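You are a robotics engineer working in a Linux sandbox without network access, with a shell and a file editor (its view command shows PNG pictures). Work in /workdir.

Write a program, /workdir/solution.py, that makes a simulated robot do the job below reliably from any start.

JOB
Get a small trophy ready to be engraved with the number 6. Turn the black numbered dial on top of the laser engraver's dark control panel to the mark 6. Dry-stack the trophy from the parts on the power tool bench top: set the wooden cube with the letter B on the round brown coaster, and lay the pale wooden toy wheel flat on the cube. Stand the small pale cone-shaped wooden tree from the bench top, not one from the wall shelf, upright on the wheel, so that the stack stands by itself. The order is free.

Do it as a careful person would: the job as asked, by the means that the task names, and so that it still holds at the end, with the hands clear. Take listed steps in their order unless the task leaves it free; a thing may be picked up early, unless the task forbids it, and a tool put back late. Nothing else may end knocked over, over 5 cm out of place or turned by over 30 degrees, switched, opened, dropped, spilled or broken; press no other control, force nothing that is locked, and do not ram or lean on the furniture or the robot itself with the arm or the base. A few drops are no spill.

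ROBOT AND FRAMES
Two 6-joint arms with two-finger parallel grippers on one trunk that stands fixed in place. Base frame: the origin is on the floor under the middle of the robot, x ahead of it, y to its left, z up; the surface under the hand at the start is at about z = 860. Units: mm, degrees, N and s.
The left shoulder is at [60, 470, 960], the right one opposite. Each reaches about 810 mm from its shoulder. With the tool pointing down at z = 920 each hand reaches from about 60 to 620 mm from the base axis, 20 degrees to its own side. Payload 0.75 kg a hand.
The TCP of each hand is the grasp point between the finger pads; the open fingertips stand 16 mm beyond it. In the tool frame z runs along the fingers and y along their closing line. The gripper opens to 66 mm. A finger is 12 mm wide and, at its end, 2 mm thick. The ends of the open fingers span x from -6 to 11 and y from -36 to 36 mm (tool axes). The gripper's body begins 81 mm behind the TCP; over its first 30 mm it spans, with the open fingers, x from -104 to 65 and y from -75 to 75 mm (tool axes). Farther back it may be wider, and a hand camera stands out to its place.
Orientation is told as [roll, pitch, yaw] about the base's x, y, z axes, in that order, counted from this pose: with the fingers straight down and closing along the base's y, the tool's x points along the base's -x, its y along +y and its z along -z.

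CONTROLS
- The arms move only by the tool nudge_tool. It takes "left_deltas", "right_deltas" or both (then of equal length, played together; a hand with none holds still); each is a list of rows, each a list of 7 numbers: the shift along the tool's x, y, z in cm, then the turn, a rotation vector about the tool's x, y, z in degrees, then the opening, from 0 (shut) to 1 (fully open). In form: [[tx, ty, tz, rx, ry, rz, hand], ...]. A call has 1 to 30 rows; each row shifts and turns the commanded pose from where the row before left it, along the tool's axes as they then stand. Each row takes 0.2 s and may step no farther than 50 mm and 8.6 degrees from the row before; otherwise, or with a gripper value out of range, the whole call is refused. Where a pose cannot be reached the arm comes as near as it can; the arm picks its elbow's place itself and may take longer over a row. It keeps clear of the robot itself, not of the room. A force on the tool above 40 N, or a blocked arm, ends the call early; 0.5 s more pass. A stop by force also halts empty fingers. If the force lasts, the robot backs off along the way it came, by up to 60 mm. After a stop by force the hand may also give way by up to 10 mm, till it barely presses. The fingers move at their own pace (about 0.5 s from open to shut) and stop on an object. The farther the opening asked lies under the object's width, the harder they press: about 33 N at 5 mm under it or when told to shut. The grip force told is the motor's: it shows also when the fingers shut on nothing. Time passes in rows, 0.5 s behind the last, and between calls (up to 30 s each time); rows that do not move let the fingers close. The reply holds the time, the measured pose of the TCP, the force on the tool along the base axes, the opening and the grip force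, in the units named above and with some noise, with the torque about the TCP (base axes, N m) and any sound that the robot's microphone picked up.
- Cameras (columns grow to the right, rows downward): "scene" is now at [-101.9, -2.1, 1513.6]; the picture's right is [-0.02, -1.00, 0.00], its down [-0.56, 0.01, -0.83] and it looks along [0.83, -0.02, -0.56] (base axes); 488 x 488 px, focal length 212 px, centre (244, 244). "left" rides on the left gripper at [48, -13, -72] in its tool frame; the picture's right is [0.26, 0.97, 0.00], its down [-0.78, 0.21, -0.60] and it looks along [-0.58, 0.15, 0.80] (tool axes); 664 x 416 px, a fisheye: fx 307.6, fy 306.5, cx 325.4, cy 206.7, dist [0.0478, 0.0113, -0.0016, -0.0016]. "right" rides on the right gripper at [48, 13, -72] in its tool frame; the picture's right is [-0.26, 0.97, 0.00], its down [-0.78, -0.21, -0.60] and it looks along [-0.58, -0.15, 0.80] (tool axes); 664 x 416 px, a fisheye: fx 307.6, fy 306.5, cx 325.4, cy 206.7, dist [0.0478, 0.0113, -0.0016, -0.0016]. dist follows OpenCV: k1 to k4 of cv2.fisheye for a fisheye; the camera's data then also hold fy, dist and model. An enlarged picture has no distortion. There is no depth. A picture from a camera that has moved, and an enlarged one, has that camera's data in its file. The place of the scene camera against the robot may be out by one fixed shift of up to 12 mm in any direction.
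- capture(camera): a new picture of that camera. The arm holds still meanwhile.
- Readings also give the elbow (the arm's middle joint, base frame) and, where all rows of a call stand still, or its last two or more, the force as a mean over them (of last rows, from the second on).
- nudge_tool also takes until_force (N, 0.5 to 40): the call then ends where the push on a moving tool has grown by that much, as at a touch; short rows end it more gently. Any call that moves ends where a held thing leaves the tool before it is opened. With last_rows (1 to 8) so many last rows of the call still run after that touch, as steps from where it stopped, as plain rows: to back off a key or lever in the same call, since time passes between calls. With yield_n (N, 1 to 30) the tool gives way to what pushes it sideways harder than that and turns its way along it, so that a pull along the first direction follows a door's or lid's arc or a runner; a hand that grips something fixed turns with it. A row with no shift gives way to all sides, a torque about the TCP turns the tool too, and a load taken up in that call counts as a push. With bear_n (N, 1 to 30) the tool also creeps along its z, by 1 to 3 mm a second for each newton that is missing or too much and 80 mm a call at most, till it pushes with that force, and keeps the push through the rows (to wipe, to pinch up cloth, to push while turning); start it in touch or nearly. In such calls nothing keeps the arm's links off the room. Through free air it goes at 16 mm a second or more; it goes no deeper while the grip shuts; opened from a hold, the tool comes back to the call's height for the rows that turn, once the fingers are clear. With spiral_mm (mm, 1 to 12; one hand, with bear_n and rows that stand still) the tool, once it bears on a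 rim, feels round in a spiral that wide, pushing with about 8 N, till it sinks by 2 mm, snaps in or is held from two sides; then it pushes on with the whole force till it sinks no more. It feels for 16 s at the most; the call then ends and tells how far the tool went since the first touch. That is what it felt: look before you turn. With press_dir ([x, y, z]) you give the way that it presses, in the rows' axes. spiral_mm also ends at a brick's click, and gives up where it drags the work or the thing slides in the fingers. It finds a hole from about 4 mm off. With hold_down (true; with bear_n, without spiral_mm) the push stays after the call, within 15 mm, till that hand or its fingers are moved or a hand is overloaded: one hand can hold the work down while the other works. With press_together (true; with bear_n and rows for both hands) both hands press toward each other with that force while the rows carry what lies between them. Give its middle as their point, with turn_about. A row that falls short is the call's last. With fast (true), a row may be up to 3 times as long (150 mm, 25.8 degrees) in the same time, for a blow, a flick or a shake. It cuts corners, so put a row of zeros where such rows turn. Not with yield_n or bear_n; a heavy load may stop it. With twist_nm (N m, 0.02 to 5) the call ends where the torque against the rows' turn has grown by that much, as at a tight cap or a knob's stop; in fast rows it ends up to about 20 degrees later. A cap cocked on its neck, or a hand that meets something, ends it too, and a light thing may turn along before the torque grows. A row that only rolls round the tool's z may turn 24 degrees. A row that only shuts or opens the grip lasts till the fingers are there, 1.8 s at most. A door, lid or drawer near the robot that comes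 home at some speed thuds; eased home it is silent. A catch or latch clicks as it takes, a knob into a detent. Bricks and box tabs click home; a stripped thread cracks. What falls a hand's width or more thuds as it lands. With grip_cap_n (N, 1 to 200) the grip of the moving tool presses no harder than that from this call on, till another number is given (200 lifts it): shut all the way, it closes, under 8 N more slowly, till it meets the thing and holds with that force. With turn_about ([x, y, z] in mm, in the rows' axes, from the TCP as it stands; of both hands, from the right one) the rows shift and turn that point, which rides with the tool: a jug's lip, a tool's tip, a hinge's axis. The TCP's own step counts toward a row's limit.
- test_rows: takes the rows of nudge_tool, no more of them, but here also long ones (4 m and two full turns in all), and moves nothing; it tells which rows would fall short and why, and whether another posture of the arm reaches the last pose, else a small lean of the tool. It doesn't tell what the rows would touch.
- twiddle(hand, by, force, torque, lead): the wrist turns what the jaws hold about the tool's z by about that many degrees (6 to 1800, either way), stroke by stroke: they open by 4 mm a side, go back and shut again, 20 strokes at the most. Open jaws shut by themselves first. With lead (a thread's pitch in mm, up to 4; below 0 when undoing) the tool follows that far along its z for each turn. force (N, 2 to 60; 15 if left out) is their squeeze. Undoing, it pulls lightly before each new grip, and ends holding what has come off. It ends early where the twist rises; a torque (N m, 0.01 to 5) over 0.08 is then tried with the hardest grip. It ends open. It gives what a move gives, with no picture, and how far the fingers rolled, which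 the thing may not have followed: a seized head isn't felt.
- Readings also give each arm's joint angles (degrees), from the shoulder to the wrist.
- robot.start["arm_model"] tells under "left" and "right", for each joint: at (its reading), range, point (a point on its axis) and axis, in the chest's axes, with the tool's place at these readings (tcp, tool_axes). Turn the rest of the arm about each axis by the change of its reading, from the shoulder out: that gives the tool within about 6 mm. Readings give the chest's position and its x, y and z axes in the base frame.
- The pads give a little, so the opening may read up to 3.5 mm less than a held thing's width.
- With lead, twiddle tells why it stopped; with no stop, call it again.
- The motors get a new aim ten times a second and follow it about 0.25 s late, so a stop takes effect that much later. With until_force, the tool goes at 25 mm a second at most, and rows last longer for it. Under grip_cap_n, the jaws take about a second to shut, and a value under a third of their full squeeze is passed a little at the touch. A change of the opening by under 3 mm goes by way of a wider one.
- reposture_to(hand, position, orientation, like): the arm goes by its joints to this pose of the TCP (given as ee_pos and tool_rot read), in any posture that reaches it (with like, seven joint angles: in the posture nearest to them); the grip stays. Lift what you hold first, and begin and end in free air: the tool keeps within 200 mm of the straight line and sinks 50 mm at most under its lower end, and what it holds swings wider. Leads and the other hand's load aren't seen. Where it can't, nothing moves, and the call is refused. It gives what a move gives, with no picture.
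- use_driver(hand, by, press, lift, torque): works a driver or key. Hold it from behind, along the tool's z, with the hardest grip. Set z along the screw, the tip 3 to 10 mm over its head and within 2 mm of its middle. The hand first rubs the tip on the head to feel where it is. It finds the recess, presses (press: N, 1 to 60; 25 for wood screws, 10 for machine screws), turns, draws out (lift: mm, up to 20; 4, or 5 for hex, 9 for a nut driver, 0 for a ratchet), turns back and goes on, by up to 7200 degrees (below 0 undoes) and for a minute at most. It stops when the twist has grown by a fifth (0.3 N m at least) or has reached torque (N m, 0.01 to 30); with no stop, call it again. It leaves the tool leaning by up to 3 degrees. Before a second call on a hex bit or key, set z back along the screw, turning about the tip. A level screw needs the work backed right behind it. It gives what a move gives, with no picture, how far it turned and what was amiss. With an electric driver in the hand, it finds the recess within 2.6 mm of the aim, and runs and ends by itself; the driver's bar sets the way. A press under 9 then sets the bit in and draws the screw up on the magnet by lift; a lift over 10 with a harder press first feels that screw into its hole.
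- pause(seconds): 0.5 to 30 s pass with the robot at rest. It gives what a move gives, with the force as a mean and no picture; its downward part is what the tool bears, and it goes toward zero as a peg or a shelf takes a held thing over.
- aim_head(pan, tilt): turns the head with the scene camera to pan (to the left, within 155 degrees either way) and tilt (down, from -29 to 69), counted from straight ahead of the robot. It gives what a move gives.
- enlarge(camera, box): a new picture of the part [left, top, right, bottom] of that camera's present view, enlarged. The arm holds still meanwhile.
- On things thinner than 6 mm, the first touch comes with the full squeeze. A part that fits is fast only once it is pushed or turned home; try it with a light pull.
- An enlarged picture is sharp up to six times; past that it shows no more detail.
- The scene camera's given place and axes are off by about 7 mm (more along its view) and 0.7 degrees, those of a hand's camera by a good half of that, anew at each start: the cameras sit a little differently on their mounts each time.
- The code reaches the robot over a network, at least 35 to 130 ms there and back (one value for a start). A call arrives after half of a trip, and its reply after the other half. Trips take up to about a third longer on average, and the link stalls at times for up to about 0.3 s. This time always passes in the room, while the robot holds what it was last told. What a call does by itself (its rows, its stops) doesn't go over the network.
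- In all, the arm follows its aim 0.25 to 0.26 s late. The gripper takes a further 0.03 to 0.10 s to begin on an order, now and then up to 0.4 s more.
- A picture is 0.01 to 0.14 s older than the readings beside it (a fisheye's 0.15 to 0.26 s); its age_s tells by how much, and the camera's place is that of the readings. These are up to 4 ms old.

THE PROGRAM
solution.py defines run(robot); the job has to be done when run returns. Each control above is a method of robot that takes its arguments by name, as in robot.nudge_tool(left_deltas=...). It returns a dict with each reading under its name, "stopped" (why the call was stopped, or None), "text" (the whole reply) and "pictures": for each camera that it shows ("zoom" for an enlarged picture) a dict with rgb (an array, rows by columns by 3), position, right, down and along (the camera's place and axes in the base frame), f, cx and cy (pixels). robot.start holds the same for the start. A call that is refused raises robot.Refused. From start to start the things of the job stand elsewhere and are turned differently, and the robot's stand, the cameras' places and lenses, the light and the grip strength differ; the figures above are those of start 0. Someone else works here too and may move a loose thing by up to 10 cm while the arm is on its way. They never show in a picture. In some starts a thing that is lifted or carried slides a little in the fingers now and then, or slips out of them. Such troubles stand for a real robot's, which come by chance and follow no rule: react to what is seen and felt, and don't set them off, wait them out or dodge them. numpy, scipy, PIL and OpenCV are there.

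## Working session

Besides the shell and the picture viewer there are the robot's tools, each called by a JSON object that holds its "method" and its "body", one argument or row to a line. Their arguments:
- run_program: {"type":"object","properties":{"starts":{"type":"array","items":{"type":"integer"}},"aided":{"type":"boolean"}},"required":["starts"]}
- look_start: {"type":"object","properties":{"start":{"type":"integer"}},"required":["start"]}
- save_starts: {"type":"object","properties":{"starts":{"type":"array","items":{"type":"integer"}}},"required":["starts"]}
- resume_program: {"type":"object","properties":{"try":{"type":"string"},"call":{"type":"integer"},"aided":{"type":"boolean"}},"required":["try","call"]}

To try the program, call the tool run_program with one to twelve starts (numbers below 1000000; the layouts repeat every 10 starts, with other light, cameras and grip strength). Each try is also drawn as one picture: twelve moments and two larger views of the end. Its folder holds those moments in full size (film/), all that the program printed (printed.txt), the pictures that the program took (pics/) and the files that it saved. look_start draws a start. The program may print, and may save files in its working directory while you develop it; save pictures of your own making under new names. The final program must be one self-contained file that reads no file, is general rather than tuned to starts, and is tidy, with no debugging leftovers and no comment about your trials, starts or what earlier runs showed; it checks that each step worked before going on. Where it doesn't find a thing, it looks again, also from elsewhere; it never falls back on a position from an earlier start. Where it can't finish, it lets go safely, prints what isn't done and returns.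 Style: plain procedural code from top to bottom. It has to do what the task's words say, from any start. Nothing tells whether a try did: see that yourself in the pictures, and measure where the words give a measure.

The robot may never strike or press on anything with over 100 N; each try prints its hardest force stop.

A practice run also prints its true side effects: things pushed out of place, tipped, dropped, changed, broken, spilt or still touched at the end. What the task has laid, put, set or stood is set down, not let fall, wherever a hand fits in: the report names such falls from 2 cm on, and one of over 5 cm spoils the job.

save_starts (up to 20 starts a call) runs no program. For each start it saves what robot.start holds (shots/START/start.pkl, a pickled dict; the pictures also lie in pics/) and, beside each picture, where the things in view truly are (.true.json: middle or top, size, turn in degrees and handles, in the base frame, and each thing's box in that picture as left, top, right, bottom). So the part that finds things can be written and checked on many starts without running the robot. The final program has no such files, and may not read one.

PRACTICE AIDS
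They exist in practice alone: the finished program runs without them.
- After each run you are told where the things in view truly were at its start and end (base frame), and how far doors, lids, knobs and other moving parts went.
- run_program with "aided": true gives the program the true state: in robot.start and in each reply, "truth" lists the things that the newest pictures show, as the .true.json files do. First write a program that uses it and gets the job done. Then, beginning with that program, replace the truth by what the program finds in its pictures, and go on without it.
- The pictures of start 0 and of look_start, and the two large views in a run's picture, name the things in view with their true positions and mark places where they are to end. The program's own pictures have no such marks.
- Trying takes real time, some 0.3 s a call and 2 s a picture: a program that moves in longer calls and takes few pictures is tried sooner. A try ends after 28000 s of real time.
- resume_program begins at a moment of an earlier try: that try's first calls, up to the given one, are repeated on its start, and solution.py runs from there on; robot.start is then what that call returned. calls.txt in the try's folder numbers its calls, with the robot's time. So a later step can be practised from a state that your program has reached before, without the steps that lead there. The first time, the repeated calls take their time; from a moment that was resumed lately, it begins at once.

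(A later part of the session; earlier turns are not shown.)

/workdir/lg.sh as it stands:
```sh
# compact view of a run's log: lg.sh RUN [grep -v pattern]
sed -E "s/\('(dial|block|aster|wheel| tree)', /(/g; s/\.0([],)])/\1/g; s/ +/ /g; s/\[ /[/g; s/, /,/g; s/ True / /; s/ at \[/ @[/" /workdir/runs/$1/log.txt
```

{"method": "run_program", "body": {
  "starts": [60,63,64,67]
}}

```text
start 60: the program ran to its end; ended at 282 s after 143 calls; force stops 0; side effects: none; picture: runs/017_start60/film.png
truly, at the start (base frame, mm): laser engraver numeral dial middle [560.0, 130.0, 1064.0], turned to 90.0 degrees (shut 0.0, open 270.0); letter block middle [371.0, 67.0, 880.0], turned -112.0 degrees; coaster middle [451.0, -79.0, 867.0], turned -107.0 degrees; toy wheel middle [350.0, -100.0, 867.0], turned 90.0 degrees; turned tree middle [380.0, -220.0, 911.0], turned 90.0 degrees; laser engraver lid middle [546.0, 400.0, 1041.0], turned to -0.0 degrees (shut 0.0, open 92.0); battery pack release button middle [385.0, -395.0, 882.0], turned to -0.0 degrees (shut 0.0, open 12.0); battery pack middle [440.0, -400.0, 886.0], turned -95.0 degrees; battery pack middle [468.0, -580.0, 897.0], turned -139.0 degrees; laser engraver mode dial middle [386.0, 130.0, 960.0], turned to -0.0 degrees (shut 0.0, open 90.0); laser engraver stop button middle [450.0, 110.0, 1054.0], slid to -0.0 (shut 0.0, open 4.0); cordless drill middle [580.0, -610.0, 897.0], turned -83.0 degrees; cordless drill trigger middle [588.0, -613.0, 897.0], slid to -0.0 (shut 0.0, open 8.0)
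truly, at the end (base frame, mm): laser engraver numeral dial middle [560.0, 130.0, 1064.0], turned to 179.1 degrees (shut 0.0, open 270.0); letter block middle [455.0, -78.0, 894.0], turned -157.0 degrees; coaster middle [451.0, -79.0, 867.0], turned -107.0 degrees; toy wheel middle [456.0, -76.0, 921.0], turned 73.0 degrees; turned tree middle [458.0, -77.0, 979.0], turned 90.0 degrees; laser engraver lid middle [546.0, 400.0, 1041.0], turned to -0.0 degrees (shut 0.0, open 92.0); battery pack release button middle [385.0, -395.0, 882.0], turned to -0.0 degrees (shut 0.0, open 12.0); battery pack middle [440.0, -400.0, 886.0], turned -95.0 degrees; battery pack middle [468.0, -580.0, 897.0], turned -139.0 degrees; laser engraver start button middle [450.0, 150.0, 1054.0], slid to -0.0 (shut 0.0, open 4.0); laser engraver mode dial middle [386.0, 130.0, 960.0], turned to -0.0 degrees (shut 0.0, open 90.0); cordless drill middle [580.0, -610.0, 897.0], turned -83.0 degrees; cordless drill trigger middle [588.0, -613.0, 897.0], slid to -0.0 (shut 0.0, open 8.0)
truly, parts that move: laser engraver numeral dial turns from 0 (shut) to 270 (open) degrees: 90 at the start, 90 to 179.1 on the way, 179.1 at the end; laser engraver lid turns from 0 (shut) to 92 (open) degrees: -0 at the start, -0 to -0 on the way, -0 at the end; battery pack release button turns from 0 (shut) to 12 (open) degrees: -0 at the start, -0 to -0 on the way, -0 at the end; laser engraver mode dial turns from 0 (shut) to 90 (open) degrees: -0 at the start, -0 to -0 on the way, -0 at the end; laser engraver stop button slides from 0 (shut) to 4 (open) mm: -0 at the start, -0 to -0 on the way, -0 at the end; cordless drill trigger slides from 0 (shut) to 8 (open) mm: -0 at the start, -0 to -0 on the way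, -0 at the end; laser engraver start button slides from 0 (shut) to 4 (open) mm: -0 at the start, -0 to -0 on the way, -0 at the end; power tool bench second upper drawer slides from 0 (shut) to 336 (open) mm: 0 at the start, 0 to 0 on the way, 0 at the end
The wheel is not where it was seen.
The dial is set and the trophy stands.
calls 143 real 639

start 63: the program ran to its end; ended at 258 s after 128 calls; force stops 0; side effects: none; picture: runs/017_start63/film.png
truly, at the start (base frame, mm): laser engraver numeral dial middle [560.0, 130.0, 1064.0], turned to 90.0 degrees (shut 0.0, open 270.0); letter block middle [351.0, 130.0, 880.0], turned 132.0 degrees; coaster middle [526.0, -150.0, 867.0], turned 45.0 degrees; toy wheel middle [350.0, -100.0, 867.0], turned 90.0 degrees; turned tree middle [380.0, -220.0, 911.0], turned 90.0 degrees; laser engraver lid middle [546.0, 400.0, 1041.0], turned to -0.0 degrees (shut 0.0, open 92.0); battery pack release button middle [385.0, -395.0, 882.0], turned to -0.0 degrees (shut 0.0, open 12.0); battery pack middle [440.0, -400.0, 886.0], turned -95.0 degrees; battery pack middle [468.0, -580.0, 897.0], turned -139.0 degrees; laser engraver start button middle [450.0, 150.0, 1054.0], slid to -0.0 (shut 0.0, open 4.0); laser engraver mode dial middle [386.0, 130.0, 960.0], turned to -0.0 degrees (shut 0.0, open 90.0); laser engraver stop button middle [450.0, 110.0, 1054.0], slid to -0.0 (shut 0.0, open 4.0); cordless drill middle [580.0, -610.0, 897.0], turned -83.0 degrees; cordless drill trigger middle [588.0, -613.0, 897.0], slid to -0.0 (shut 0.0, open 8.0)
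truly, at the end (base frame, mm): laser engraver numeral dial middle [560.0, 130.0, 1064.0], turned to 180.1 degrees (shut 0.0, open 270.0); letter block middle [529.0, -149.0, 894.0], turned 134.0 degrees; coaster middle [526.0, -150.0, 867.0], turned 45.0 degrees; toy wheel middle [530.0, -148.0, 921.0], turned 80.0 degrees; turned tree middle [529.0, -149.0, 979.0], turned 90.0 degrees; laser engraver lid middle [546.0, 400.0, 1041.0], turned to -0.0 degrees (shut 0.0, open 92.0); battery pack release button middle [385.0, -395.0, 882.0], turned to -0.0 degrees (shut 0.0, open 12.0); battery pack middle [440.0, -400.0, 886.0], turned -95.0 degrees; battery pack middle [468.0, -580.0, 897.0], turned -139.0 degrees; laser engraver start button middle [450.0, 150.0, 1054.0], slid to -0.0 (shut 0.0, open 4.0); laser engraver stop button middle [450.0, 110.0, 1054.0], slid to -0.0 (shut 0.0, open 4.0); laser engraver mode dial middle [386.0, 130.0, 960.0], turned to -0.0 degrees (shut 0.0, open 90.0); cordless drill middle [580.0, -610.0, 897.0], turned -83.0 degrees; cordless drill trigger middle [588.0, -613.0, 897.0], slid to -0.0 (shut 0.0, open 8.0)
truly, parts that move: laser engraver numeral dial turns from 0 (shut) to 270 (open) degrees: 90 at the start, 90 to 180.2 on the way, 180.1 at the end; laser engraver lid turns from 0 (shut) to 92 (open) degrees: -0 at the start, -0 to -0 on the way, -0 at the end; battery pack release button turns from 0 (shut) to 12 (open) degrees: -0 at the start, -0 to -0 on the way, -0 at the end; laser engraver start button slides from 0 (shut) to 4 (open) mm: -0 at the start, -0 to -0 on the way, -0 at the end; laser engraver mode dial turns from 0 (shut) to 90 (open) degrees: -0 at the start, -0 to -0 on the way, -0 at the end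; laser engraver stop button slides from 0 (shut) to 4 (open) mm: -0 at the start, -0 to -0 on the way, -0 at the end; cordless drill trigger slides from 0 (shut) to 8 (open) mm: -0 at the start, -0 to -0 on the way, -0 at the end; power tool bench second upper drawer slides from 0 (shut) to 336 (open) mm: 0 at the start, 0 to 0 on the way, 0 at the end
The dial is set and the trophy stands.
calls 128 real 573

start 64: the program ran to its end; ended at 310 s after 153 calls; force stops 0; side effects: none; picture: runs/017_start64/film.png
truly, at the start (base frame, mm): laser engraver numeral dial middle [560.0, 330.0, 1064.0], turned to 90.0 degrees (shut 0.0, open 270.0); letter block middle [338.0, 176.0, 880.0], turned 130.0 degrees; coaster middle [630.0, 153.0, 867.0], turned -180.0 degrees; toy wheel middle [350.0, 100.0, 867.0], turned 90.0 degrees; turned tree middle [380.0, -20.0, 911.0], turned 90.0 degrees; laser engraver start button middle [450.0, 350.0, 1054.0], slid to -0.0 (shut 0.0, open 4.0); laser engraver stop button middle [450.0, 310.0, 1054.0], slid to -0.0 (shut 0.0, open 4.0); laser engraver mode dial middle [386.0, 330.0, 960.0], turned to -0.0 degrees (shut 0.0, open 90.0); laser engraver lid middle [546.0, 600.0, 1041.0], turned to -0.0 degrees (shut 0.0, open 92.0); battery pack release button middle [473.0, -435.0, 897.0], turned to -0.0 degrees (shut 0.0, open 12.0); battery pack middle [468.0, -380.0, 897.0], turned -139.0 degrees; cordless drill trigger middle [588.0, -413.0, 897.0], slid to -0.0 (shut 0.0, open 8.0); battery pack release button middle [385.0, -195.0, 882.0], turned to -0.0 degrees (shut 0.0, open 12.0); battery pack middle [468.0, -730.0, 897.0], turned -167.0 degrees; cordless drill middle [580.0, -410.0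, 897.0], turned -83.0 degrees; battery pack middle [440.0, -200.0, 886.0], turned -95.0 degrees
truly, at the end (base frame, mm): laser engraver numeral dial middle [560.0, 330.0, 1064.0], turned to 179.5 degrees (shut 0.0, open 270.0); letter block middle [633.0, 153.0, 894.0], turned 170.0 degrees; coaster middle [630.0, 153.0, 867.0], turned -180.0 degrees; toy wheel middle [634.0, 154.0, 921.0], turned 113.0 degrees; turned tree middle [633.0, 153.0, 979.0], turned 119.0 degrees; laser engraver start button middle [450.0, 350.0, 1054.0], slid to -0.0 (shut 0.0, open 4.0); laser engraver stop button middle [450.0, 310.0, 1054.0], slid to -0.0 (shut 0.0, open 4.0); laser engraver mode dial middle [386.0, 330.0, 960.0], turned to -0.0 degrees (shut 0.0, open 90.0); laser engraver lid middle [546.0, 600.0, 1041.0], turned to -0.0 degrees (shut 0.0, open 92.0); battery pack release button middle [473.0, -435.0, 897.0], turned to -0.0 degrees (shut 0.0, open 12.0); battery pack middle [468.0, -380.0, 897.0], turned -139.0 degrees; cordless drill trigger middle [588.0, -413.0, 897.0], slid to -0.0 (shut 0.0, open 8.0); battery pack release button middle [385.0, -195.0, 882.0], turned to -0.0 degrees (shut 0.0, open 12.0); battery pack middle [468.0, -730.0, 897.0], turned -167.0 degrees; cordless drill middle [580.0, -410.0, 897.0], turned -83.0 degrees; battery pack middle [440.0, -200.0, 886.0], turned -95.0 degrees
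truly, parts that move: laser engraver numeral dial turns from 0 (shut) to 270 (open) degrees: 90 at the start, 90 to 179.5 on the way, 179.5 at the end; laser engraver start button slides from 0 (shut) to 4 (open) mm: -0 at the start, -0 to -0 on the way, -0 at the end; laser engraver stop button slides from 0 (shut) to 4 (open) mm: -0 at the start, -0 to -0 on the way, -0 at the end; laser engraver mode dial turns from 0 (shut) to 90 (open) degrees: -0 at the start, -0 to -0 on the way, -0 at the end; laser engraver lid turns from 0 (shut) to 92 (open) degrees: -0 at the start, -0 to -0 on the way, -0 at the end; battery pack release button turns from 0 (shut) to 12 (open) degrees: -0 at the start, -0 to -0 on the way, -0 at the end; cordless drill trigger slides from 0 (shut) to 8 (open) mm: -0 at the start, -0 to -0 on the way, -0 at the end; battery pack release button turns from 0 (shut) to 12 (open) degrees: -0 at the start, -0 to -0 on the way, -0 at the end
The left arm did not get through its move: stopped in row 8 (left hand): the held thing left the tool; the commanded pose is now the measured one
The dial is set and the trophy stands.
calls 153 real 689

start 67: the program ran to its end; ended at 269 s after 130 calls; force stops 0; side effects: none; picture: runs/017_start67/film.png
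truly, at the start (base frame, mm): laser engraver numeral dial middle [560.0, 230.0, 1064.0], turned to 90.0 degrees (shut 0.0, open 270.0); letter block middle [326.0, 206.0, 880.0], turned -58.0 degrees; coaster middle [490.0, 63.0, 867.0], turned -90.0 degrees; toy wheel middle [350.0, 0.0, 867.0], turned 90.0 degrees; turned tree middle [380.0, -120.0, 911.0], turned 90.0 degrees; laser engraver lid middle [546.0, 500.0, 1041.0], turned to -0.0 degrees (shut 0.0, open 92.0); laser engraver start button middle [450.0, 250.0, 1054.0], slid to -0.0 (shut 0.0, open 4.0); battery pack middle [468.0, -480.0, 897.0], turned -139.0 degrees; laser engraver stop button middle [450.0, 210.0, 1054.0], slid to -0.0 (shut 0.0, open 4.0); laser engraver mode dial middle [386.0, 230.0, 960.0], turned to -0.0 degrees (shut 0.0, open 90.0); battery pack release button middle [385.0, -295.0, 882.0], turned to -0.0 degrees (shut 0.0, open 12.0); battery pack middle [440.0, -300.0, 886.0], turned -95.0 degrees; cordless drill trigger middle [588.0, -513.0, 897.0], slid to -0.0 (shut 0.0, open 8.0); cordless drill middle [580.0, -510.0, 897.0], turned -83.0 degrees
truly, at the end (base frame, mm): laser engraver numeral dial middle [560.0, 230.0, 1064.0], turned to 180.6 degrees (shut 0.0, open 270.0); letter block middle [494.0, 61.0, 894.0], turned -95.0 degrees; coaster middle [491.0, 63.0, 867.0], turned -90.0 degrees; toy wheel middle [495.0, 60.0, 921.0], turned 130.0 degrees; turned tree middle [495.0, 59.0, 979.0], turned 148.0 degrees; laser engraver lid middle [546.0, 500.0, 1041.0], turned to -0.0 degrees (shut 0.0, open 92.0); laser engraver start button middle [450.0, 250.0, 1054.0], slid to -0.0 (shut 0.0, open 4.0); battery pack middle [468.0, -480.0, 897.0], turned -139.0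 degrees; laser engraver stop button middle [450.0, 210.0, 1054.0], slid to -0.0 (shut 0.0, open 4.0); laser engraver mode dial middle [386.0, 230.0, 960.0], turned to -0.0 degrees (shut 0.0, open 90.0); battery pack release button middle [385.0, -295.0, 882.0], turned to -0.0 degrees (shut 0.0, open 12.0); battery pack middle [440.0, -300.0, 886.0], turned -95.0 degrees; cordless drill trigger middle [588.0, -513.0, 897.0], slid to -0.0 (shut 0.0, open 8.0); cordless drill middle [580.0, -510.0, 897.0], turned -83.0 degrees
truly, parts that move: laser engraver numeral dial turns from 0 (shut) to 270 (open) degrees: 90 at the start, 90 to 181.6 on the way, 180.6 at the end; laser engraver lid turns from 0 (shut) to 92 (open) degrees: -0 at the start, -0 to -0 on the way, -0 at the end; laser engraver start button slides from 0 (shut) to 4 (open) mm: -0 at the start, -0 to -0 on the way, -0 at the end; laser engraver stop button slides from 0 (shut) to 4 (open) mm: -0 at the start, -0 to -0 on the way, -0 at the end; laser engraver mode dial turns from 0 (shut) to 90 (open) degrees: -0 at the start, -0 to -0 on the way, -0 at the end; battery pack release button turns from 0 (shut) to 12 (open) degrees: -0 at the start, -0 to -0 on the way, -0 at the end; cordless drill trigger slides from 0 (shut) to 8 (open) mm: -0 at the start, -0 to -0 on the way, -0 at the end; power tool bench second upper drawer slides from 0 (shut) to 336 (open) mm: 0 at the start, 0 to 0 on the way, 0 at the end
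The dial is set and the trophy stands.
calls 130 real 591
```

```bash
cd /workdir; sh lg.sh 017_start60 | grep -v "fit head [wtp]" | sed -n '/PLAN cube/,/SURVEY/p' | cut -c1-150; echo; sh lg.sh 017_start64 | grep -v "fit head\| arm \[" | grep -B8 -A12 "held thing" | cut -c1-150
```

```text
[37 55s] PLAN cube right direct from [382.2 82.2 860. ] [0. 0. 1.]
[39 79s] go r 28 [361.1 30.1 982.7] [68. 44.] miss [0.2 -1.7 -2.6] F19 [32. 77.]
[40 79s] arm [16.9 6.1 -6.2] [-1.8 2. 2. ]
[40 79s] look L w 65.9
[41 83s] go r 5 [364.2 37.9 935.9] [68. 44.] miss [1.3 0.8 2. ] F7 [33. 84.]
[42 83s] arm [18.1 6.7 -6. ] [-2. 1.9 1.8]
[42 83s] look L w 65.9
[42 83s] fit hand cube 0.64 [-0.1 -0.3 0.1] [0. 0. -0.] @[382.1 82. 860.1]
[43 86s] go r 6 [373.5 60.8 910.1] [68. 44.] miss [-0.1 -0.9 -1.7] F17 [39. 80.]
[44 86s] arm [18.2 6.9 -6.3] [-2.1 2. 1.7]
[44 86s] look L w 65.9
[44 86s] fit hand cube 0.56 [0.1 0.5 0.1] [0. 0. 0.1] @[382.2 82.4 860.2]
[45 89s] go r 4 [379.9 76.7 892.9] [68. 44.] miss [-0.6 0.1 -0.4] F18 [44. 75.]
[47 92s] grip 0 38.9 [379.7 77.7 893.9] F [2.3,1.8,-1.6]
[48 94s] go r 5 [379.7 77.7 913.9] [68. 44.] miss [-0.6 -0.3 -4.8] F11 [42. 74.]
[49 94s] arm [18.7 6.1 -6.6] [-2.2 2.1 1.6]
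[49 94s] look L w 38.9
[49 94s] fit hand cube 0.52 [-0.3 0.4 -0. ] [0. 1.2 0.3] @[381.6 81.5 875.1]
[49 94s] fit hand cube 0.53 [-0.6 -0.7 -2.6] [0. -9.3 -1. ] @[381.3 80.4 872.5]
[49 94s] fit hand cube 0.47 [0.2 0.3 -0.1] [0.6 0.6 0.3] @[381.5 80.7 872.4]
[50 101s] go r 14 [457.5 -64.3 927.8] [25. 43.] miss [0.1 3.3 3. ] F18 [32. 87.]
[51 101s] arm [27.2 -2.7 -5.8] [-3. 0.4 -2.4]
[51 101s] look L w 38.9
[51 101s] fit hand cube 0.54 [0.1 0.5 -0.4] [-0.3 -0.6 1.2] @[472.1 -68. 897.6]
[51 101s] fit hand cube 0.50 [-1. -1.5 -2.6] [0.3 -10.7 -4.1] @[471. -69.9 895.4]
[51 101s] fit hand cube 0.51 [0.3 0.1 -0.1] [0. 0.6 0.2] @[471.2 -69.8 895.3]
[51 101s] fit hand coaster 0.74 [3.2 0.5 -1.6] [0. 0. 0.] @[465.1 -61.8 858.4]
[52 105s] go r 4 [460.2 -64.1 926.5] [24. 44.] miss [0.7 0.2 3.3] F12 [32. 87.]
[53 105s] arm [26.5 -1.5 -6.5] [-3.3 0.8 -2.2]
[53 105s] look L w 38.9
[53 105s] fit hand cube 0.55 [-0.1 0.1 0.1] [-0.3 0.2 0.2] @[464.8 -60.4 895. ]
[53 105s] fit hand cube 0.53 [-1. -0.3 -0.4] [-0.4 -3.5 -0.1] @[463.9 -60.9 894.6]
[53 105s] fit hand cube 0.55 [0.9 0.6 0.4] [-0. 3.6 0.8] @[464.8 -60.3 895. ]
[53 105s] fit hand coaster 0.72 [-1.9 -0.2 0.6] [0. 0. 0.] @[463.2 -62. 859. ]
[54 108s] go r 3 [458.3 -64.2 914.1] [23. 43.] miss [0.9 0.4 0.2] F6 [33. 89.]
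[55 110s] go r 7 T [458.3 -64.2 902.1] [23. 43.] miss [-0. 0.6 3.6] F8 [33. 90.]
[57 113s] grip 66.0 65.9 [459.3 -63.7 906.4] F [4.6,7.5,-1.1]
[58 115s] go r 8 [420.8 -79.9 949.5] [24. 44.] miss [0.6 -0.4 -1.1] F17 [24. 96.]
[59 122s] go r 25 [327.2 -471.9 1151.8] [-2. -1.] miss [-2.2 0.9 -0.8] F17 [-8. 80.]
[65 123s] fit head coaster 0.55 [-7.2 1. 8.6] [0. 0. 0.] @[463.5 -62.5 868.6]
[65 123s] fit head coaster 0.54 [-1.7 0.2 0. ] [0. 0. 0.] @[461.7 -62.3 860. ]
[67 123s] fit head cube 0.56 [3.2 -0.2 0. ] [0. 0. 23.1] @[465. -62.5 874. ]
[67 123s] fit head cube 0.59 [-0. 0.2 0. ] [0. 0. 0.1] @[464.9 -62.3 874. ]
[69 123s] SURVEY [] 5.95 2

[43 83s] fit hand cube 0.60 [0.4 -0.6 -0.5] [0. 0. 0.2] @[339.9 170.5 859.2]
[44 86s] go l 5 [338. 172.8 893.2] [-50. 28.] miss [-0.3 0.6 0.2] F12 [13. 115.]
[46 89s] grip 0 38.9 [337.8 173.1 893.7] F [-0.2,-0.2,0.1]
[47 91s] go l 5 [337.8 173.1 913.7] [-49. 28.] miss [0.1 0.1 -3.1] F10 [11. 113.]
[48 91s] look L w 38.9
[48 91s] fit hand cube 0.62 [0.5 0.6 0.2] [-1.1 -0.3 0.5] @[340.4 172.4 876.5]
[48 91s] fit hand cube 0.61 [0.5 0.6 0.1] [-1.1 -0.3 0.6] @[340.4 172.3 876.4]
[48 91s] fit hand cube 0.62 [0. 0. 0.1] [-0. 0. 0.] @[340.5 172.4 876.4]
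[49 96s] >>> The left arm did not get through its move: stopped in row 8 (left hand): the held thing left the tool; the commanded pose is now the meas
[50 97s] go l 25 False [628.1 149.5 928.3] [-10. 28.] miss [-243.1 -0.4 -8. ] F4 [19. 101.]
[52 99s] grip 66.0 66.1 [384.8 149.1 920.2] F [2.8,-2.5,-1.5]
[53 103s] go l 13 [384.8 149.1 1020.2] [-42. 28.] miss [0.7 1. 0.4] F9 [12. 89.]
[54 110s] go l 22 [302.1 466. 1154.1] [3. -1.] miss [-1.1 -0.4 1.4] F12 [-8. 80.]
[65 111s] SURVEY [] 6.0 1
[65 111s] PLAN cube left direct from [336.3 153.4 860. ] [0. 0. 1.]
[66 130s] go l 18 [297.3 189.3 984. ] [-43. 28.] miss [0.4 -0.6 0.8] F7 [-3. 112.]
[67 130s] look L w 66.1
[68 134s] go l 5 [313.4 174.5 947. ] [-43. 28.] miss [-1.7 0.2 -1.3] F12 [4. 113.]
[69 134s] look L w 66.1
[69 134s] fit hand cube 0.63 [0.5 -1. -1.3] [0. 0. 0.1] @[336.8 152.4 858.7]
[70 138s] go l 7 [326.3 162. 913.9] [-43. 28.] miss [-0.2 -0.2 0.6] F12 [11. 113.]
```

View /workdir/runs/017_start64/film.png

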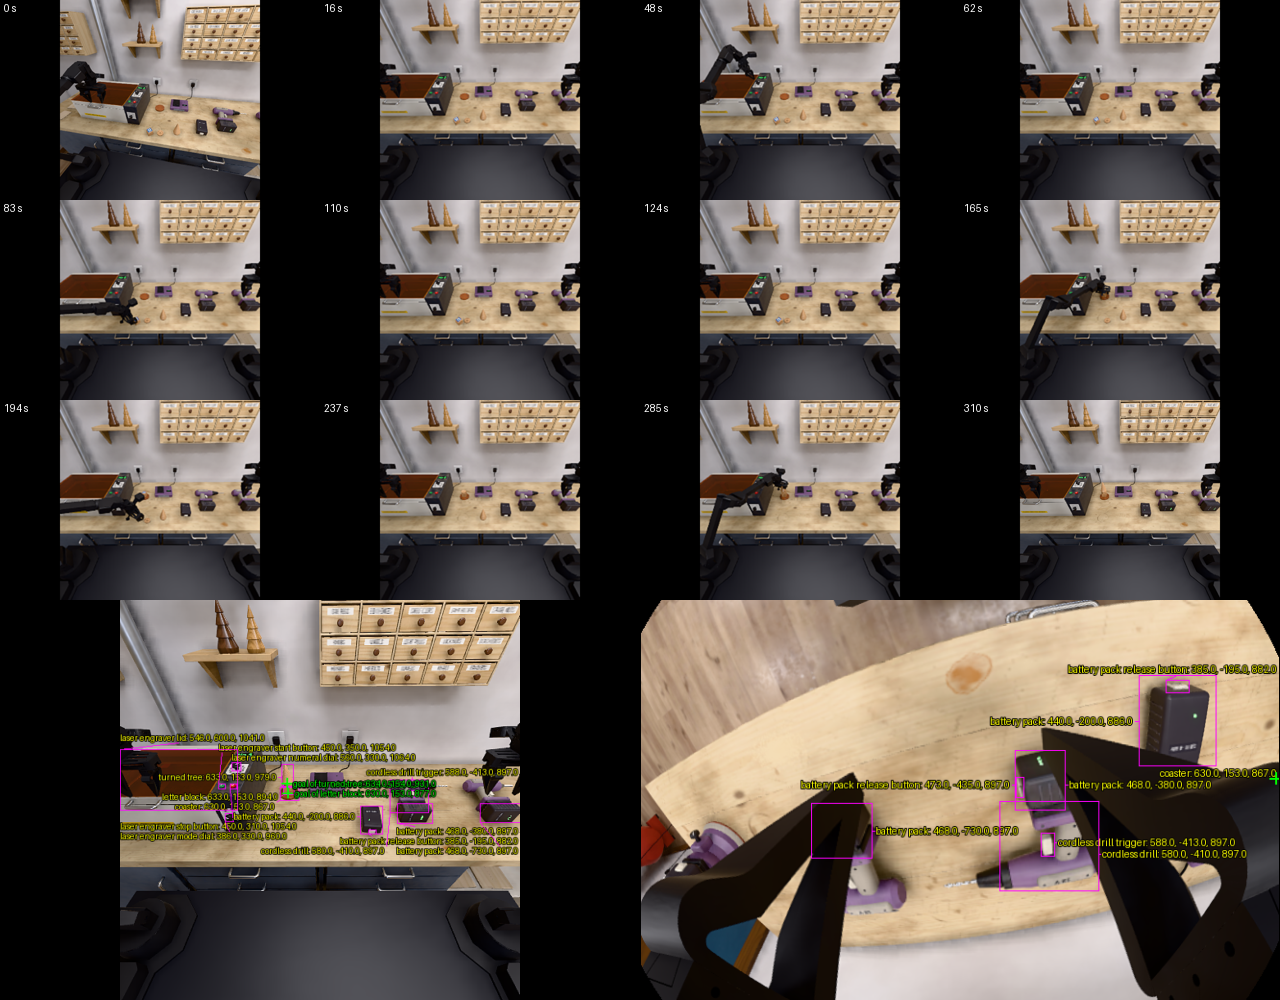

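{"method": "run_program", "body": {
  "starts": [61,62,65,66,68,69]
}}

```text
start 61: the program ran to its end; ended at 742 s after 289 calls; force stops 0; side effects: none; picture: runs/018_start61/film.png
truly, at the start (base frame, mm): laser engraver numeral dial middle [560.0, 180.0, 1064.0], turned to 90.0 degrees (shut 0.0, open 270.0); letter block middle [309.0, 55.0, 880.0], turned -25.0 degrees; coaster middle [458.0, -7.0, 867.0], turned -18.0 degrees; toy wheel middle [350.0, -50.0, 867.0], turned 90.0 degrees; turned tree middle [380.0, -170.0, 911.0], turned 90.0 degrees; laser engraver lid middle [546.0, 450.0, 1041.0], turned to -0.0 degrees (shut 0.0, open 92.0); battery pack release button middle [385.0, -345.0, 882.0], turned to -0.0 degrees (shut 0.0, open 12.0); battery pack middle [468.0, -530.0, 897.0], turned -139.0 degrees; laser engraver start button middle [450.0, 200.0, 1054.0], slid to -0.0 (shut 0.0, open 4.0); battery pack middle [440.0, -350.0, 886.0], turned -95.0 degrees; laser engraver stop button middle [450.0, 160.0, 1054.0], slid to -0.0 (shut 0.0, open 4.0); laser engraver mode dial middle [386.0, 180.0, 960.0], turned to -0.0 degrees (shut 0.0, open 90.0); cordless drill trigger middle [588.0, -563.0, 897.0], slid to -0.0 (shut 0.0, open 8.0); cordless drill middle [580.0, -560.0, 897.0], turned -83.0 degrees
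truly, at the end (base frame, mm): laser engraver numeral dial middle [560.0, 180.0, 1064.0], turned to 185.7 degrees (shut 0.0, open 270.0); letter block middle [462.0, -5.0, 894.0], turned -40.0 degrees; coaster middle [458.0, -7.0, 867.0], turned -18.0 degrees; toy wheel middle [465.0, -5.0, 921.0], turned 77.0 degrees; turned tree middle [466.0, -4.0, 979.0], turned -161.0 degrees; laser engraver lid middle [546.0, 450.0, 1041.0], turned to -0.0 degrees (shut 0.0, open 92.0); battery pack release button middle [385.0, -345.0, 882.0], turned to -0.0 degrees (shut 0.0, open 12.0); battery pack middle [468.0, -530.0, 897.0], turned -139.0 degrees; battery pack middle [440.0, -350.0, 886.0], turned -95.0 degrees; laser engraver start button middle [450.0, 200.0, 1054.0], slid to -0.0 (shut 0.0, open 4.0); laser engraver stop button middle [450.0, 160.0, 1054.0], slid to -0.0 (shut 0.0, open 4.0); laser engraver mode dial middle [386.0, 180.0, 960.0], turned to -0.0 degrees (shut 0.0, open 90.0); cordless drill trigger middle [588.0, -563.0, 897.0], slid to -0.0 (shut 0.0, open 8.0); cordless drill middle [580.0, -560.0, 897.0], turned -83.0 degrees
truly, parts that move: laser engraver numeral dial turns from 0 (shut) to 270 (open) degrees: 90 at the start, 90 to 186 on the way, 185.7 at the end; laser engraver lid turns from 0 (shut) to 92 (open) degrees: -0 at the start, -0 to -0 on the way, -0 at the end; battery pack release button turns from 0 (shut) to 12 (open) degrees: -0 at the start, -0 to -0 on the way, -0 at the end; laser engraver start button slides from 0 (shut) to 4 (open) mm: -0 at the start, -0 to -0 on the way, -0 at the end; laser engraver stop button slides from 0 (shut) to 4 (open) mm: -0 at the start, -0 to -0 on the way, -0 at the end; laser engraver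 mode dial turns from 0 (shut) to 90 (open) degrees: -0 at the start, -0 to -0 on the way, -0 at the end; cordless drill trigger slides from 0 (shut) to 8 (open) mm: -0 at the start, -0 to -0 on the way, -0 at the end; power tool bench second upper drawer slides from 0 (shut) to 336 (open) mm: 0 at the start, 0 to 0 on the way, 0 at the end
The right arm did not get through its move: stopped in row 13 (right hand): the held thing left the tool; the commanded pose is now the measured one
The wheel is not where it was seen.
The tree is not where it was seen.
The dial is set and the trophy stands.
calls 289 real 1611

start 62: the program ran to its end; ended at 125 s after 59 calls; force stops 0; side effects: none; picture: runs/018_start62/film.png
truly, at the start (base frame, mm): laser engraver numeral dial middle [660.0, 230.0, 1064.0], turned to 90.0 degrees (shut 0.0, open 270.0); letter block middle [546.0, 132.0, 880.0], turned -118.0 degrees; coaster middle [627.0, -125.0, 867.0], turned -100.0 degrees; toy wheel middle [450.0, 0.0, 867.0], turned 90.0 degrees; turned tree middle [480.0, -120.0, 911.0], turned 90.0 degrees; laser engraver mode dial middle [486.0, 230.0, 960.0], turned to -0.0 degrees (shut 0.0, open 90.0); laser engraver lid middle [646.0, 500.0, 1041.0], turned to -0.0 degrees (shut 0.0, open 92.0); battery pack middle [568.0, -480.0, 897.0], turned -139.0 degrees; laser engraver stop button middle [550.0, 210.0, 1054.0], slid to -0.0 (shut 0.0, open 4.0); battery pack middle [540.0, -300.0, 886.0], turned -95.0 degrees
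truly, at the end (base frame, mm): laser engraver numeral dial middle [660.0, 230.0, 1064.0], turned to 174.2 degrees (shut 0.0, open 270.0); letter block middle [546.0, 132.0, 880.0], turned -118.0 degrees; coaster middle [627.0, -125.0, 867.0], turned -100.0 degrees; toy wheel middle [450.0, 0.0, 867.0], turned 90.0 degrees; turned tree middle [480.0, -120.0, 911.0], turned 90.0 degrees; laser engraver mode dial middle [486.0, 230.0, 960.0], turned to -0.0 degrees (shut 0.0, open 90.0); laser engraver lid middle [646.0, 500.0, 1041.0], turned to -0.0 degrees (shut 0.0, open 92.0); battery pack middle [568.0, -480.0, 897.0], turned -139.0 degrees; battery pack middle [540.0, -300.0, 886.0], turned -95.0 degrees
truly, parts that move: laser engraver numeral dial turns from 0 (shut) to 270 (open) degrees: 90 at the start, 90 to 174.2 on the way, 174.2 at the end; laser engraver mode dial turns from 0 (shut) to 90 (open) degrees: -0 at the start, -0 to -0 on the way, -0 at the end; laser engraver lid turns from 0 (shut) to 92 (open) degrees: -0 at the start, -0 to -0 on the way, -0 at the end; laser engraver stop button slides from 0 (shut) to 4 (open) mm: -0 at the start, -0 to -0 on the way, -0 at the end; battery pack release button turns from 0 (shut) to 12 (open) degrees: -0 at the start, -0 to -0 on the way, -0 at the end; laser engraver start button slides from 0 (shut) to 4 (open) mm: -0 at the start, -0 to -0 on the way, -0 at the end; power tool bench second upper drawer slides from 0 (shut) to 336 (open) mm: 0 at the start, 0 to 0 on the way, 0 at the end
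No grip takes the cube to the stack.
Not done: stack the cube, stack the wheel, stack the tree.
calls 59 real 283

start 65: the program ran to its end; ended at 403 s after 180 calls; force stops 0; side effects: none; picture: runs/018_start65/film.png
truly, at the start (base frame, mm): laser engraver numeral dial middle [610.0, 180.0, 1064.0], turned to 90.0 degrees (shut 0.0, open 270.0); letter block middle [373.0, 42.0, 880.0], turned -67.0 degrees; coaster middle [587.0, -51.0, 867.0], turned 155.0 degrees; toy wheel middle [400.0, -50.0, 867.0], turned 90.0 degrees; turned tree middle [430.0, -170.0, 911.0], turned 90.0 degrees; laser engraver lid middle [596.0, 450.0, 1041.0], turned to -0.0 degrees (shut 0.0, open 92.0); battery pack release button middle [435.0, -345.0, 882.0], turned to -0.0 degrees (shut 0.0, open 12.0); battery pack middle [518.0, -530.0, 897.0], turned -139.0 degrees; laser engraver start button middle [500.0, 200.0, 1054.0], slid to -0.0 (shut 0.0, open 4.0); battery pack middle [490.0, -350.0, 886.0], turned -95.0 degrees; laser engraver mode dial middle [436.0, 180.0, 960.0], turned to -0.0 degrees (shut 0.0, open 90.0); cordless drill trigger middle [638.0, -563.0, 897.0], slid to -0.0 (shut 0.0, open 8.0); cordless drill middle [630.0, -560.0, 897.0], turned -83.0 degrees
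truly, at the end (base frame, mm): laser engraver numeral dial middle [610.0, 180.0, 1064.0], turned to 180.3 degrees (shut 0.0, open 270.0); letter block middle [593.0, -49.0, 894.0], turned -145.0 degrees; coaster middle [588.0, -51.0, 867.0], turned 155.0 degrees; toy wheel middle [596.0, -52.0, 921.0], turned 99.0 degrees; turned tree middle [599.0, -53.0, 979.0], turned 118.0 degrees; laser engraver lid middle [596.0, 450.0, 1041.0], turned to -0.0 degrees (shut 0.0, open 92.0); battery pack release button middle [435.0, -345.0, 882.0], turned to -0.0 degrees (shut 0.0, open 12.0); battery pack middle [518.0, -530.0, 897.0], turned -139.0 degrees; battery pack middle [490.0, -350.0, 886.0], turned -95.0 degrees; laser engraver start button middle [500.0, 200.0, 1054.0], slid to -0.0 (shut 0.0, open 4.0); laser engraver mode dial middle [436.0, 180.0, 960.0], turned to -0.0 degrees (shut 0.0, open 90.0); laser engraver stop button middle [500.0, 160.0, 1054.0], slid to -0.0 (shut 0.0, open 4.0); cordless drill trigger middle [638.0, -563.0, 897.0], slid to -0.0 (shut 0.0, open 8.0); cordless drill middle [630.0, -560.0, 897.0], turned -83.0 degrees
truly, parts that move: laser engraver numeral dial turns from 0 (shut) to 270 (open) degrees: 90 at the start, 90 to 180.3 on the way, 180.3 at the end; laser engraver lid turns from 0 (shut) to 92 (open) degrees: -0 at the start, -0 to -0 on the way, -0 at the end; battery pack release button turns from 0 (shut) to 12 (open) degrees: -0 at the start, -0 to -0 on the way, -0 at the end; laser engraver start button slides from 0 (shut) to 4 (open) mm: -0 at the start, -0 to -0 on the way, -0 at the end; laser engraver mode dial turns from 0 (shut) to 90 (open) degrees: -0 at the start, -0 to -0 on the way, -0 at the end;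 cordless drill trigger slides from 0 (shut) to 8 (open) mm: -0 at the start, -0 to -0 on the way, -0 at the end; laser engraver stop button slides from 0 (shut) to 4 (open) mm: -0 at the start, -0 to -0 on the way, -0 at the end; power tool bench second upper drawer slides from 0 (shut) to 336 (open) mm: 0 at the start, 0 to 0 on the way, 0 at the end
The right arm did not get through its move: stopped in row 9 (right hand): the held thing left the tool; the commanded pose is now the measured one
The dial is set and the trophy stands.
calls 180 real 867

start 66: the program ran to its end; ended at 372 s after 152 calls; force stops 0; side effects: tree tipped; tree was dropped, not set down; picture: runs/018_start66/film.png
truly, at the start (base frame, mm): laser engraver numeral dial middle [610.0, 180.0, 1064.0], turned to 90.0 degrees (shut 0.0, open 270.0); letter block middle [336.0, 74.0, 880.0], turned -90.0 degrees; coaster middle [524.0, 6.0, 867.0], turned 80.0 degrees; toy wheel middle [400.0, -50.0, 867.0], turned 90.0 degrees; turned tree middle [430.0, -170.0, 911.0], turned 90.0 degrees; laser engraver lid middle [596.0, 450.0, 1041.0], turned to -0.0 degrees (shut 0.0, open 92.0); battery pack release button middle [435.0, -345.0, 882.0], turned to -0.0 degrees (shut 0.0, open 12.0); battery pack middle [518.0, -530.0, 897.0], turned -139.0 degrees; laser engraver start button middle [500.0, 200.0, 1054.0], slid to -0.0 (shut 0.0, open 4.0); battery pack middle [490.0, -350.0, 886.0], turned -95.0 degrees; laser engraver mode dial middle [436.0, 180.0, 960.0], turned to -0.0 degrees (shut 0.0, open 90.0); laser engraver stop button middle [500.0, 160.0, 1054.0], slid to -0.0 (shut 0.0, open 4.0); cordless drill trigger middle [638.0, -563.0, 897.0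], slid to -0.0 (shut 0.0, open 8.0); cordless drill middle [630.0, -560.0, 897.0], turned -83.0 degrees
truly, at the end (base frame, mm): laser engraver numeral dial middle [610.0, 180.0, 1064.0], turned to 179.4 degrees (shut 0.0, open 270.0); letter block middle [528.0, 10.0, 894.0], turned -135.0 degrees; coaster middle [524.0, 6.0, 867.0], turned 80.0 degrees; toy wheel middle [527.0, 10.0, 921.0], turned 102.0 degrees; turned tree middle [588.0, -86.0, 876.0], turned 97.0 degrees; laser engraver lid middle [596.0, 450.0, 1041.0], turned to -0.0 degrees (shut 0.0, open 92.0); battery pack release button middle [435.0, -345.0, 882.0], turned to -0.0 degrees (shut 0.0, open 12.0); battery pack middle [518.0, -530.0, 897.0], turned -139.0 degrees; laser engraver start button middle [500.0, 200.0, 1054.0], slid to -0.0 (shut 0.0, open 4.0); battery pack middle [490.0, -350.0, 886.0], turned -95.0 degrees; laser engraver mode dial middle [436.0, 180.0, 960.0], turned to -0.0 degrees (shut 0.0, open 90.0); laser engraver stop button middle [500.0, 160.0, 1054.0], slid to -0.0 (shut 0.0, open 4.0); cordless drill trigger middle [638.0, -563.0, 897.0], slid to -0.0 (shut 0.0, open 8.0); cordless drill middle [630.0, -560.0, 897.0], turned -83.0 degrees
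truly, parts that move: laser engraver numeral dial turns from 0 (shut) to 270 (open) degrees: 90 at the start, 90 to 179.4 on the way, 179.4 at the end; laser engraver lid turns from 0 (shut) to 92 (open) degrees: -0 at the start, -0 to -0 on the way, -0 at the end; battery pack release button turns from 0 (shut) to 12 (open) degrees: -0 at the start, -0 to -0 on the way, -0 at the end; laser engraver start button slides from 0 (shut) to 4 (open) mm: -0 at the start, -0 to -0 on the way, -0 at the end; laser engraver mode dial turns from 0 (shut) to 90 (open) degrees: -0 at the start, -0 to -0 on the way, -0 at the end; laser engraver stop button slides from 0 (shut) to 4 (open) mm: -0 at the start, -0 to -0 on the way, -0 at the end; cordless drill trigger slides from 0 (shut) to 8 (open) mm: -0 at the start, -0 to -0 on the way, -0 at the end; power tool bench second upper drawer slides from 0 (shut) to 336 (open) mm: 0 at the start, 0 to 0 on the way, 0 at the end
The cube is not where it was seen.
The right arm did not get through its move: stopped in row 15 (right hand): the held thing left the tool; the commanded pose is now the measured one
No grip takes the tree to the stack.
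Not done: stack the tree.
calls 152 real 819

start 68: the program ran to its end; ended at 287 s after 131 calls; force stops 0; side effects: none; picture: runs/018_start68/film.png
truly, at the start (base frame, mm): laser engraver numeral dial middle [560.0, 230.0, 1064.0], turned to 90.0 degrees (shut 0.0, open 270.0); letter block middle [380.0, 91.0, 880.0], turned 129.0 degrees; coaster middle [511.0, 39.0, 867.0], turned -142.0 degrees; toy wheel middle [350.0, 0.0, 867.0], turned 90.0 degrees; turned tree middle [380.0, -120.0, 911.0], turned 90.0 degrees; laser engraver lid middle [546.0, 500.0, 1041.0], turned to -0.0 degrees (shut 0.0, open 92.0); battery pack middle [468.0, -480.0, 897.0], turned -139.0 degrees; laser engraver mode dial middle [386.0, 230.0, 960.0], turned to -0.0 degrees (shut 0.0, open 90.0); battery pack release button middle [385.0, -295.0, 882.0], turned to -0.0 degrees (shut 0.0, open 12.0); battery pack middle [440.0, -300.0, 886.0], turned -95.0 degrees; cordless drill trigger middle [588.0, -513.0, 897.0], slid to -0.0 (shut 0.0, open 8.0); cordless drill middle [580.0, -510.0, 897.0], turned -83.0 degrees
truly, at the end (base frame, mm): laser engraver numeral dial middle [560.0, 230.0, 1064.0], turned to 180.5 degrees (shut 0.0, open 270.0); letter block middle [514.0, 39.0, 894.0], turned 137.0 degrees; coaster middle [511.0, 39.0, 867.0], turned -142.0 degrees; toy wheel middle [515.0, 36.0, 921.0], turned 120.0 degrees; turned tree middle [516.0, 34.0, 979.0], turned 103.0 degrees; laser engraver lid middle [546.0, 500.0, 1041.0], turned to -0.0 degrees (shut 0.0, open 92.0); battery pack middle [468.0, -480.0, 897.0], turned -139.0 degrees; laser engraver mode dial middle [386.0, 230.0, 960.0], turned to -0.0 degrees (shut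 0.0, open 90.0); battery pack release button middle [385.0, -295.0, 882.0], turned to -0.0 degrees (shut 0.0, open 12.0); battery pack middle [440.0, -300.0, 886.0], turned -95.0 degrees; cordless drill trigger middle [588.0, -513.0, 897.0], slid to -0.0 (shut 0.0, open 8.0); cordless drill middle [580.0, -510.0, 897.0], turned -83.0 degrees
truly, parts that move: laser engraver numeral dial turns from 0 (shut) to 270 (open) degrees: 90 at the start, 90 to 182 on the way, 180.5 at the end; laser engraver lid turns from 0 (shut) to 92 (open) degrees: -0 at the start, -0 to -0 on the way, -0 at the end; laser engraver mode dial turns from 0 (shut) to 90 (open) degrees: -0 at the start, -0 to -0 on the way, -0 at the end; battery pack release button turns from 0 (shut) to 12 (open) degrees: -0 at the start, -0 to -0 on the way, -0 at the end; cordless drill trigger slides from 0 (shut) to 8 (open) mm: -0 at the start, -0 to -0 on the way, -0 at the end; laser engraver stop button slides from 0 (shut) to 4 (open) mm: -0 at the start, -0 to -0 on the way, -0 at the end; laser engraver start button slides from 0 (shut) to 4 (open) mm: -0 at the start, -0 to -0 on the way, -0 at the end; power tool bench second upper drawer slides from 0 (shut) to 336 (open) mm: 0 at the start, 0 to 0 on the way, 0 at the end
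The dial is set and the trophy stands.
calls 131 real 637

start 69: the program ran to its end; ended at 295 s after 131 calls; force stops 0; side effects: none; picture: runs/018_start69/film.png
truly, at the start (base frame, mm): laser engraver numeral dial middle [560.0, 230.0, 1064.0], turned to 90.0 degrees (shut 0.0, open 270.0); letter block middle [316.0, 92.0, 880.0], turned 83.0 degrees; coaster middle [493.0, 28.0, 867.0], turned -73.0 degrees; toy wheel middle [350.0, 0.0, 867.0], turned 90.0 degrees; turned tree middle [380.0, -120.0, 911.0], turned 90.0 degrees; laser engraver lid middle [546.0, 500.0, 1041.0], turned to -0.0 degrees (shut 0.0, open 92.0); laser engraver start button middle [450.0, 250.0, 1054.0], slid to -0.0 (shut 0.0, open 4.0); battery pack middle [468.0, -480.0, 897.0], turned -139.0 degrees; laser engraver stop button middle [450.0, 210.0, 1054.0], slid to -0.0 (shut 0.0, open 4.0); laser engraver mode dial middle [386.0, 230.0, 960.0], turned to -0.0 degrees (shut 0.0, open 90.0); battery pack release button middle [385.0, -295.0, 882.0], turned to -0.0 degrees (shut 0.0, open 12.0); battery pack middle [440.0, -300.0, 886.0], turned -95.0 degrees; cordless drill trigger middle [588.0, -513.0, 897.0], slid to -0.0 (shut 0.0, open 8.0); cordless drill middle [580.0, -510.0, 897.0], turned -83.0 degrees
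truly, at the end (base frame, mm): laser engraver numeral dial middle [560.0, 230.0, 1064.0], turned to 180.2 degrees (shut 0.0, open 270.0); letter block middle [498.0, 29.0, 894.0], turned 50.0 degrees; coaster middle [494.0, 28.0, 867.0], turned -73.0 degrees; toy wheel middle [500.0, 28.0, 921.0], turned 109.0 degrees; turned tree middle [502.0, 26.0, 979.0], turned 104.0 degrees; laser engraver lid middle [546.0, 500.0, 1041.0], turned to -0.0 degrees (shut 0.0, open 92.0); laser engraver start button middle [450.0, 250.0, 1054.0], slid to -0.0 (shut 0.0, open 4.0); battery pack middle [468.0, -480.0, 897.0], turned -139.0 degrees; laser engraver stop button middle [450.0, 210.0, 1054.0], slid to -0.0 (shut 0.0, open 4.0); laser engraver mode dial middle [386.0, 230.0, 960.0], turned to -0.0 degrees (shut 0.0, open 90.0); battery pack release button middle [385.0, -295.0, 882.0], turned to -0.0 degrees (shut 0.0, open 12.0); battery pack middle [440.0, -300.0, 886.0], turned -95.0 degrees; cordless drill trigger middle [588.0, -513.0, 897.0], slid to -0.0 (shut 0.0, open 8.0); cordless drill middle [580.0, -510.0, 897.0], turned -83.0 degrees
truly, parts that move: laser engraver numeral dial turns from 0 (shut) to 270 (open) degrees: 90 at the start, 90 to 180.2 on the way, 180.2 at the end; laser engraver lid turns from 0 (shut) to 92 (open) degrees: -0 at the start, -0 to -0 on the way, -0 at the end; laser engraver start button slides from 0 (shut) to 4 (open) mm: -0 at the start, -0 to -0 on the way, -0 at the end; laser engraver stop button slides from 0 (shut) to 4 (open) mm: -0 at the start, -0 to -0 on the way, -0 at the end; laser engraver mode dial turns from 0 (shut) to 90 (open) degrees: -0 at the start, -0 to -0 on the way, -0 at the end; battery pack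 release button turns from 0 (shut) to 12 (open) degrees: -0 at the start, -0 to -0 on the way, -0 at the end; cordless drill trigger slides from 0 (shut) to 8 (open) mm: -0 at the start, -0 to -0 on the way, -0 at the end; power tool bench second upper drawer slides from 0 (shut) to 336 (open) mm: 0 at the start, 0 to 0 on the way, 0 at the end
The dial is set and the trophy stands.
calls 131 real 642
```

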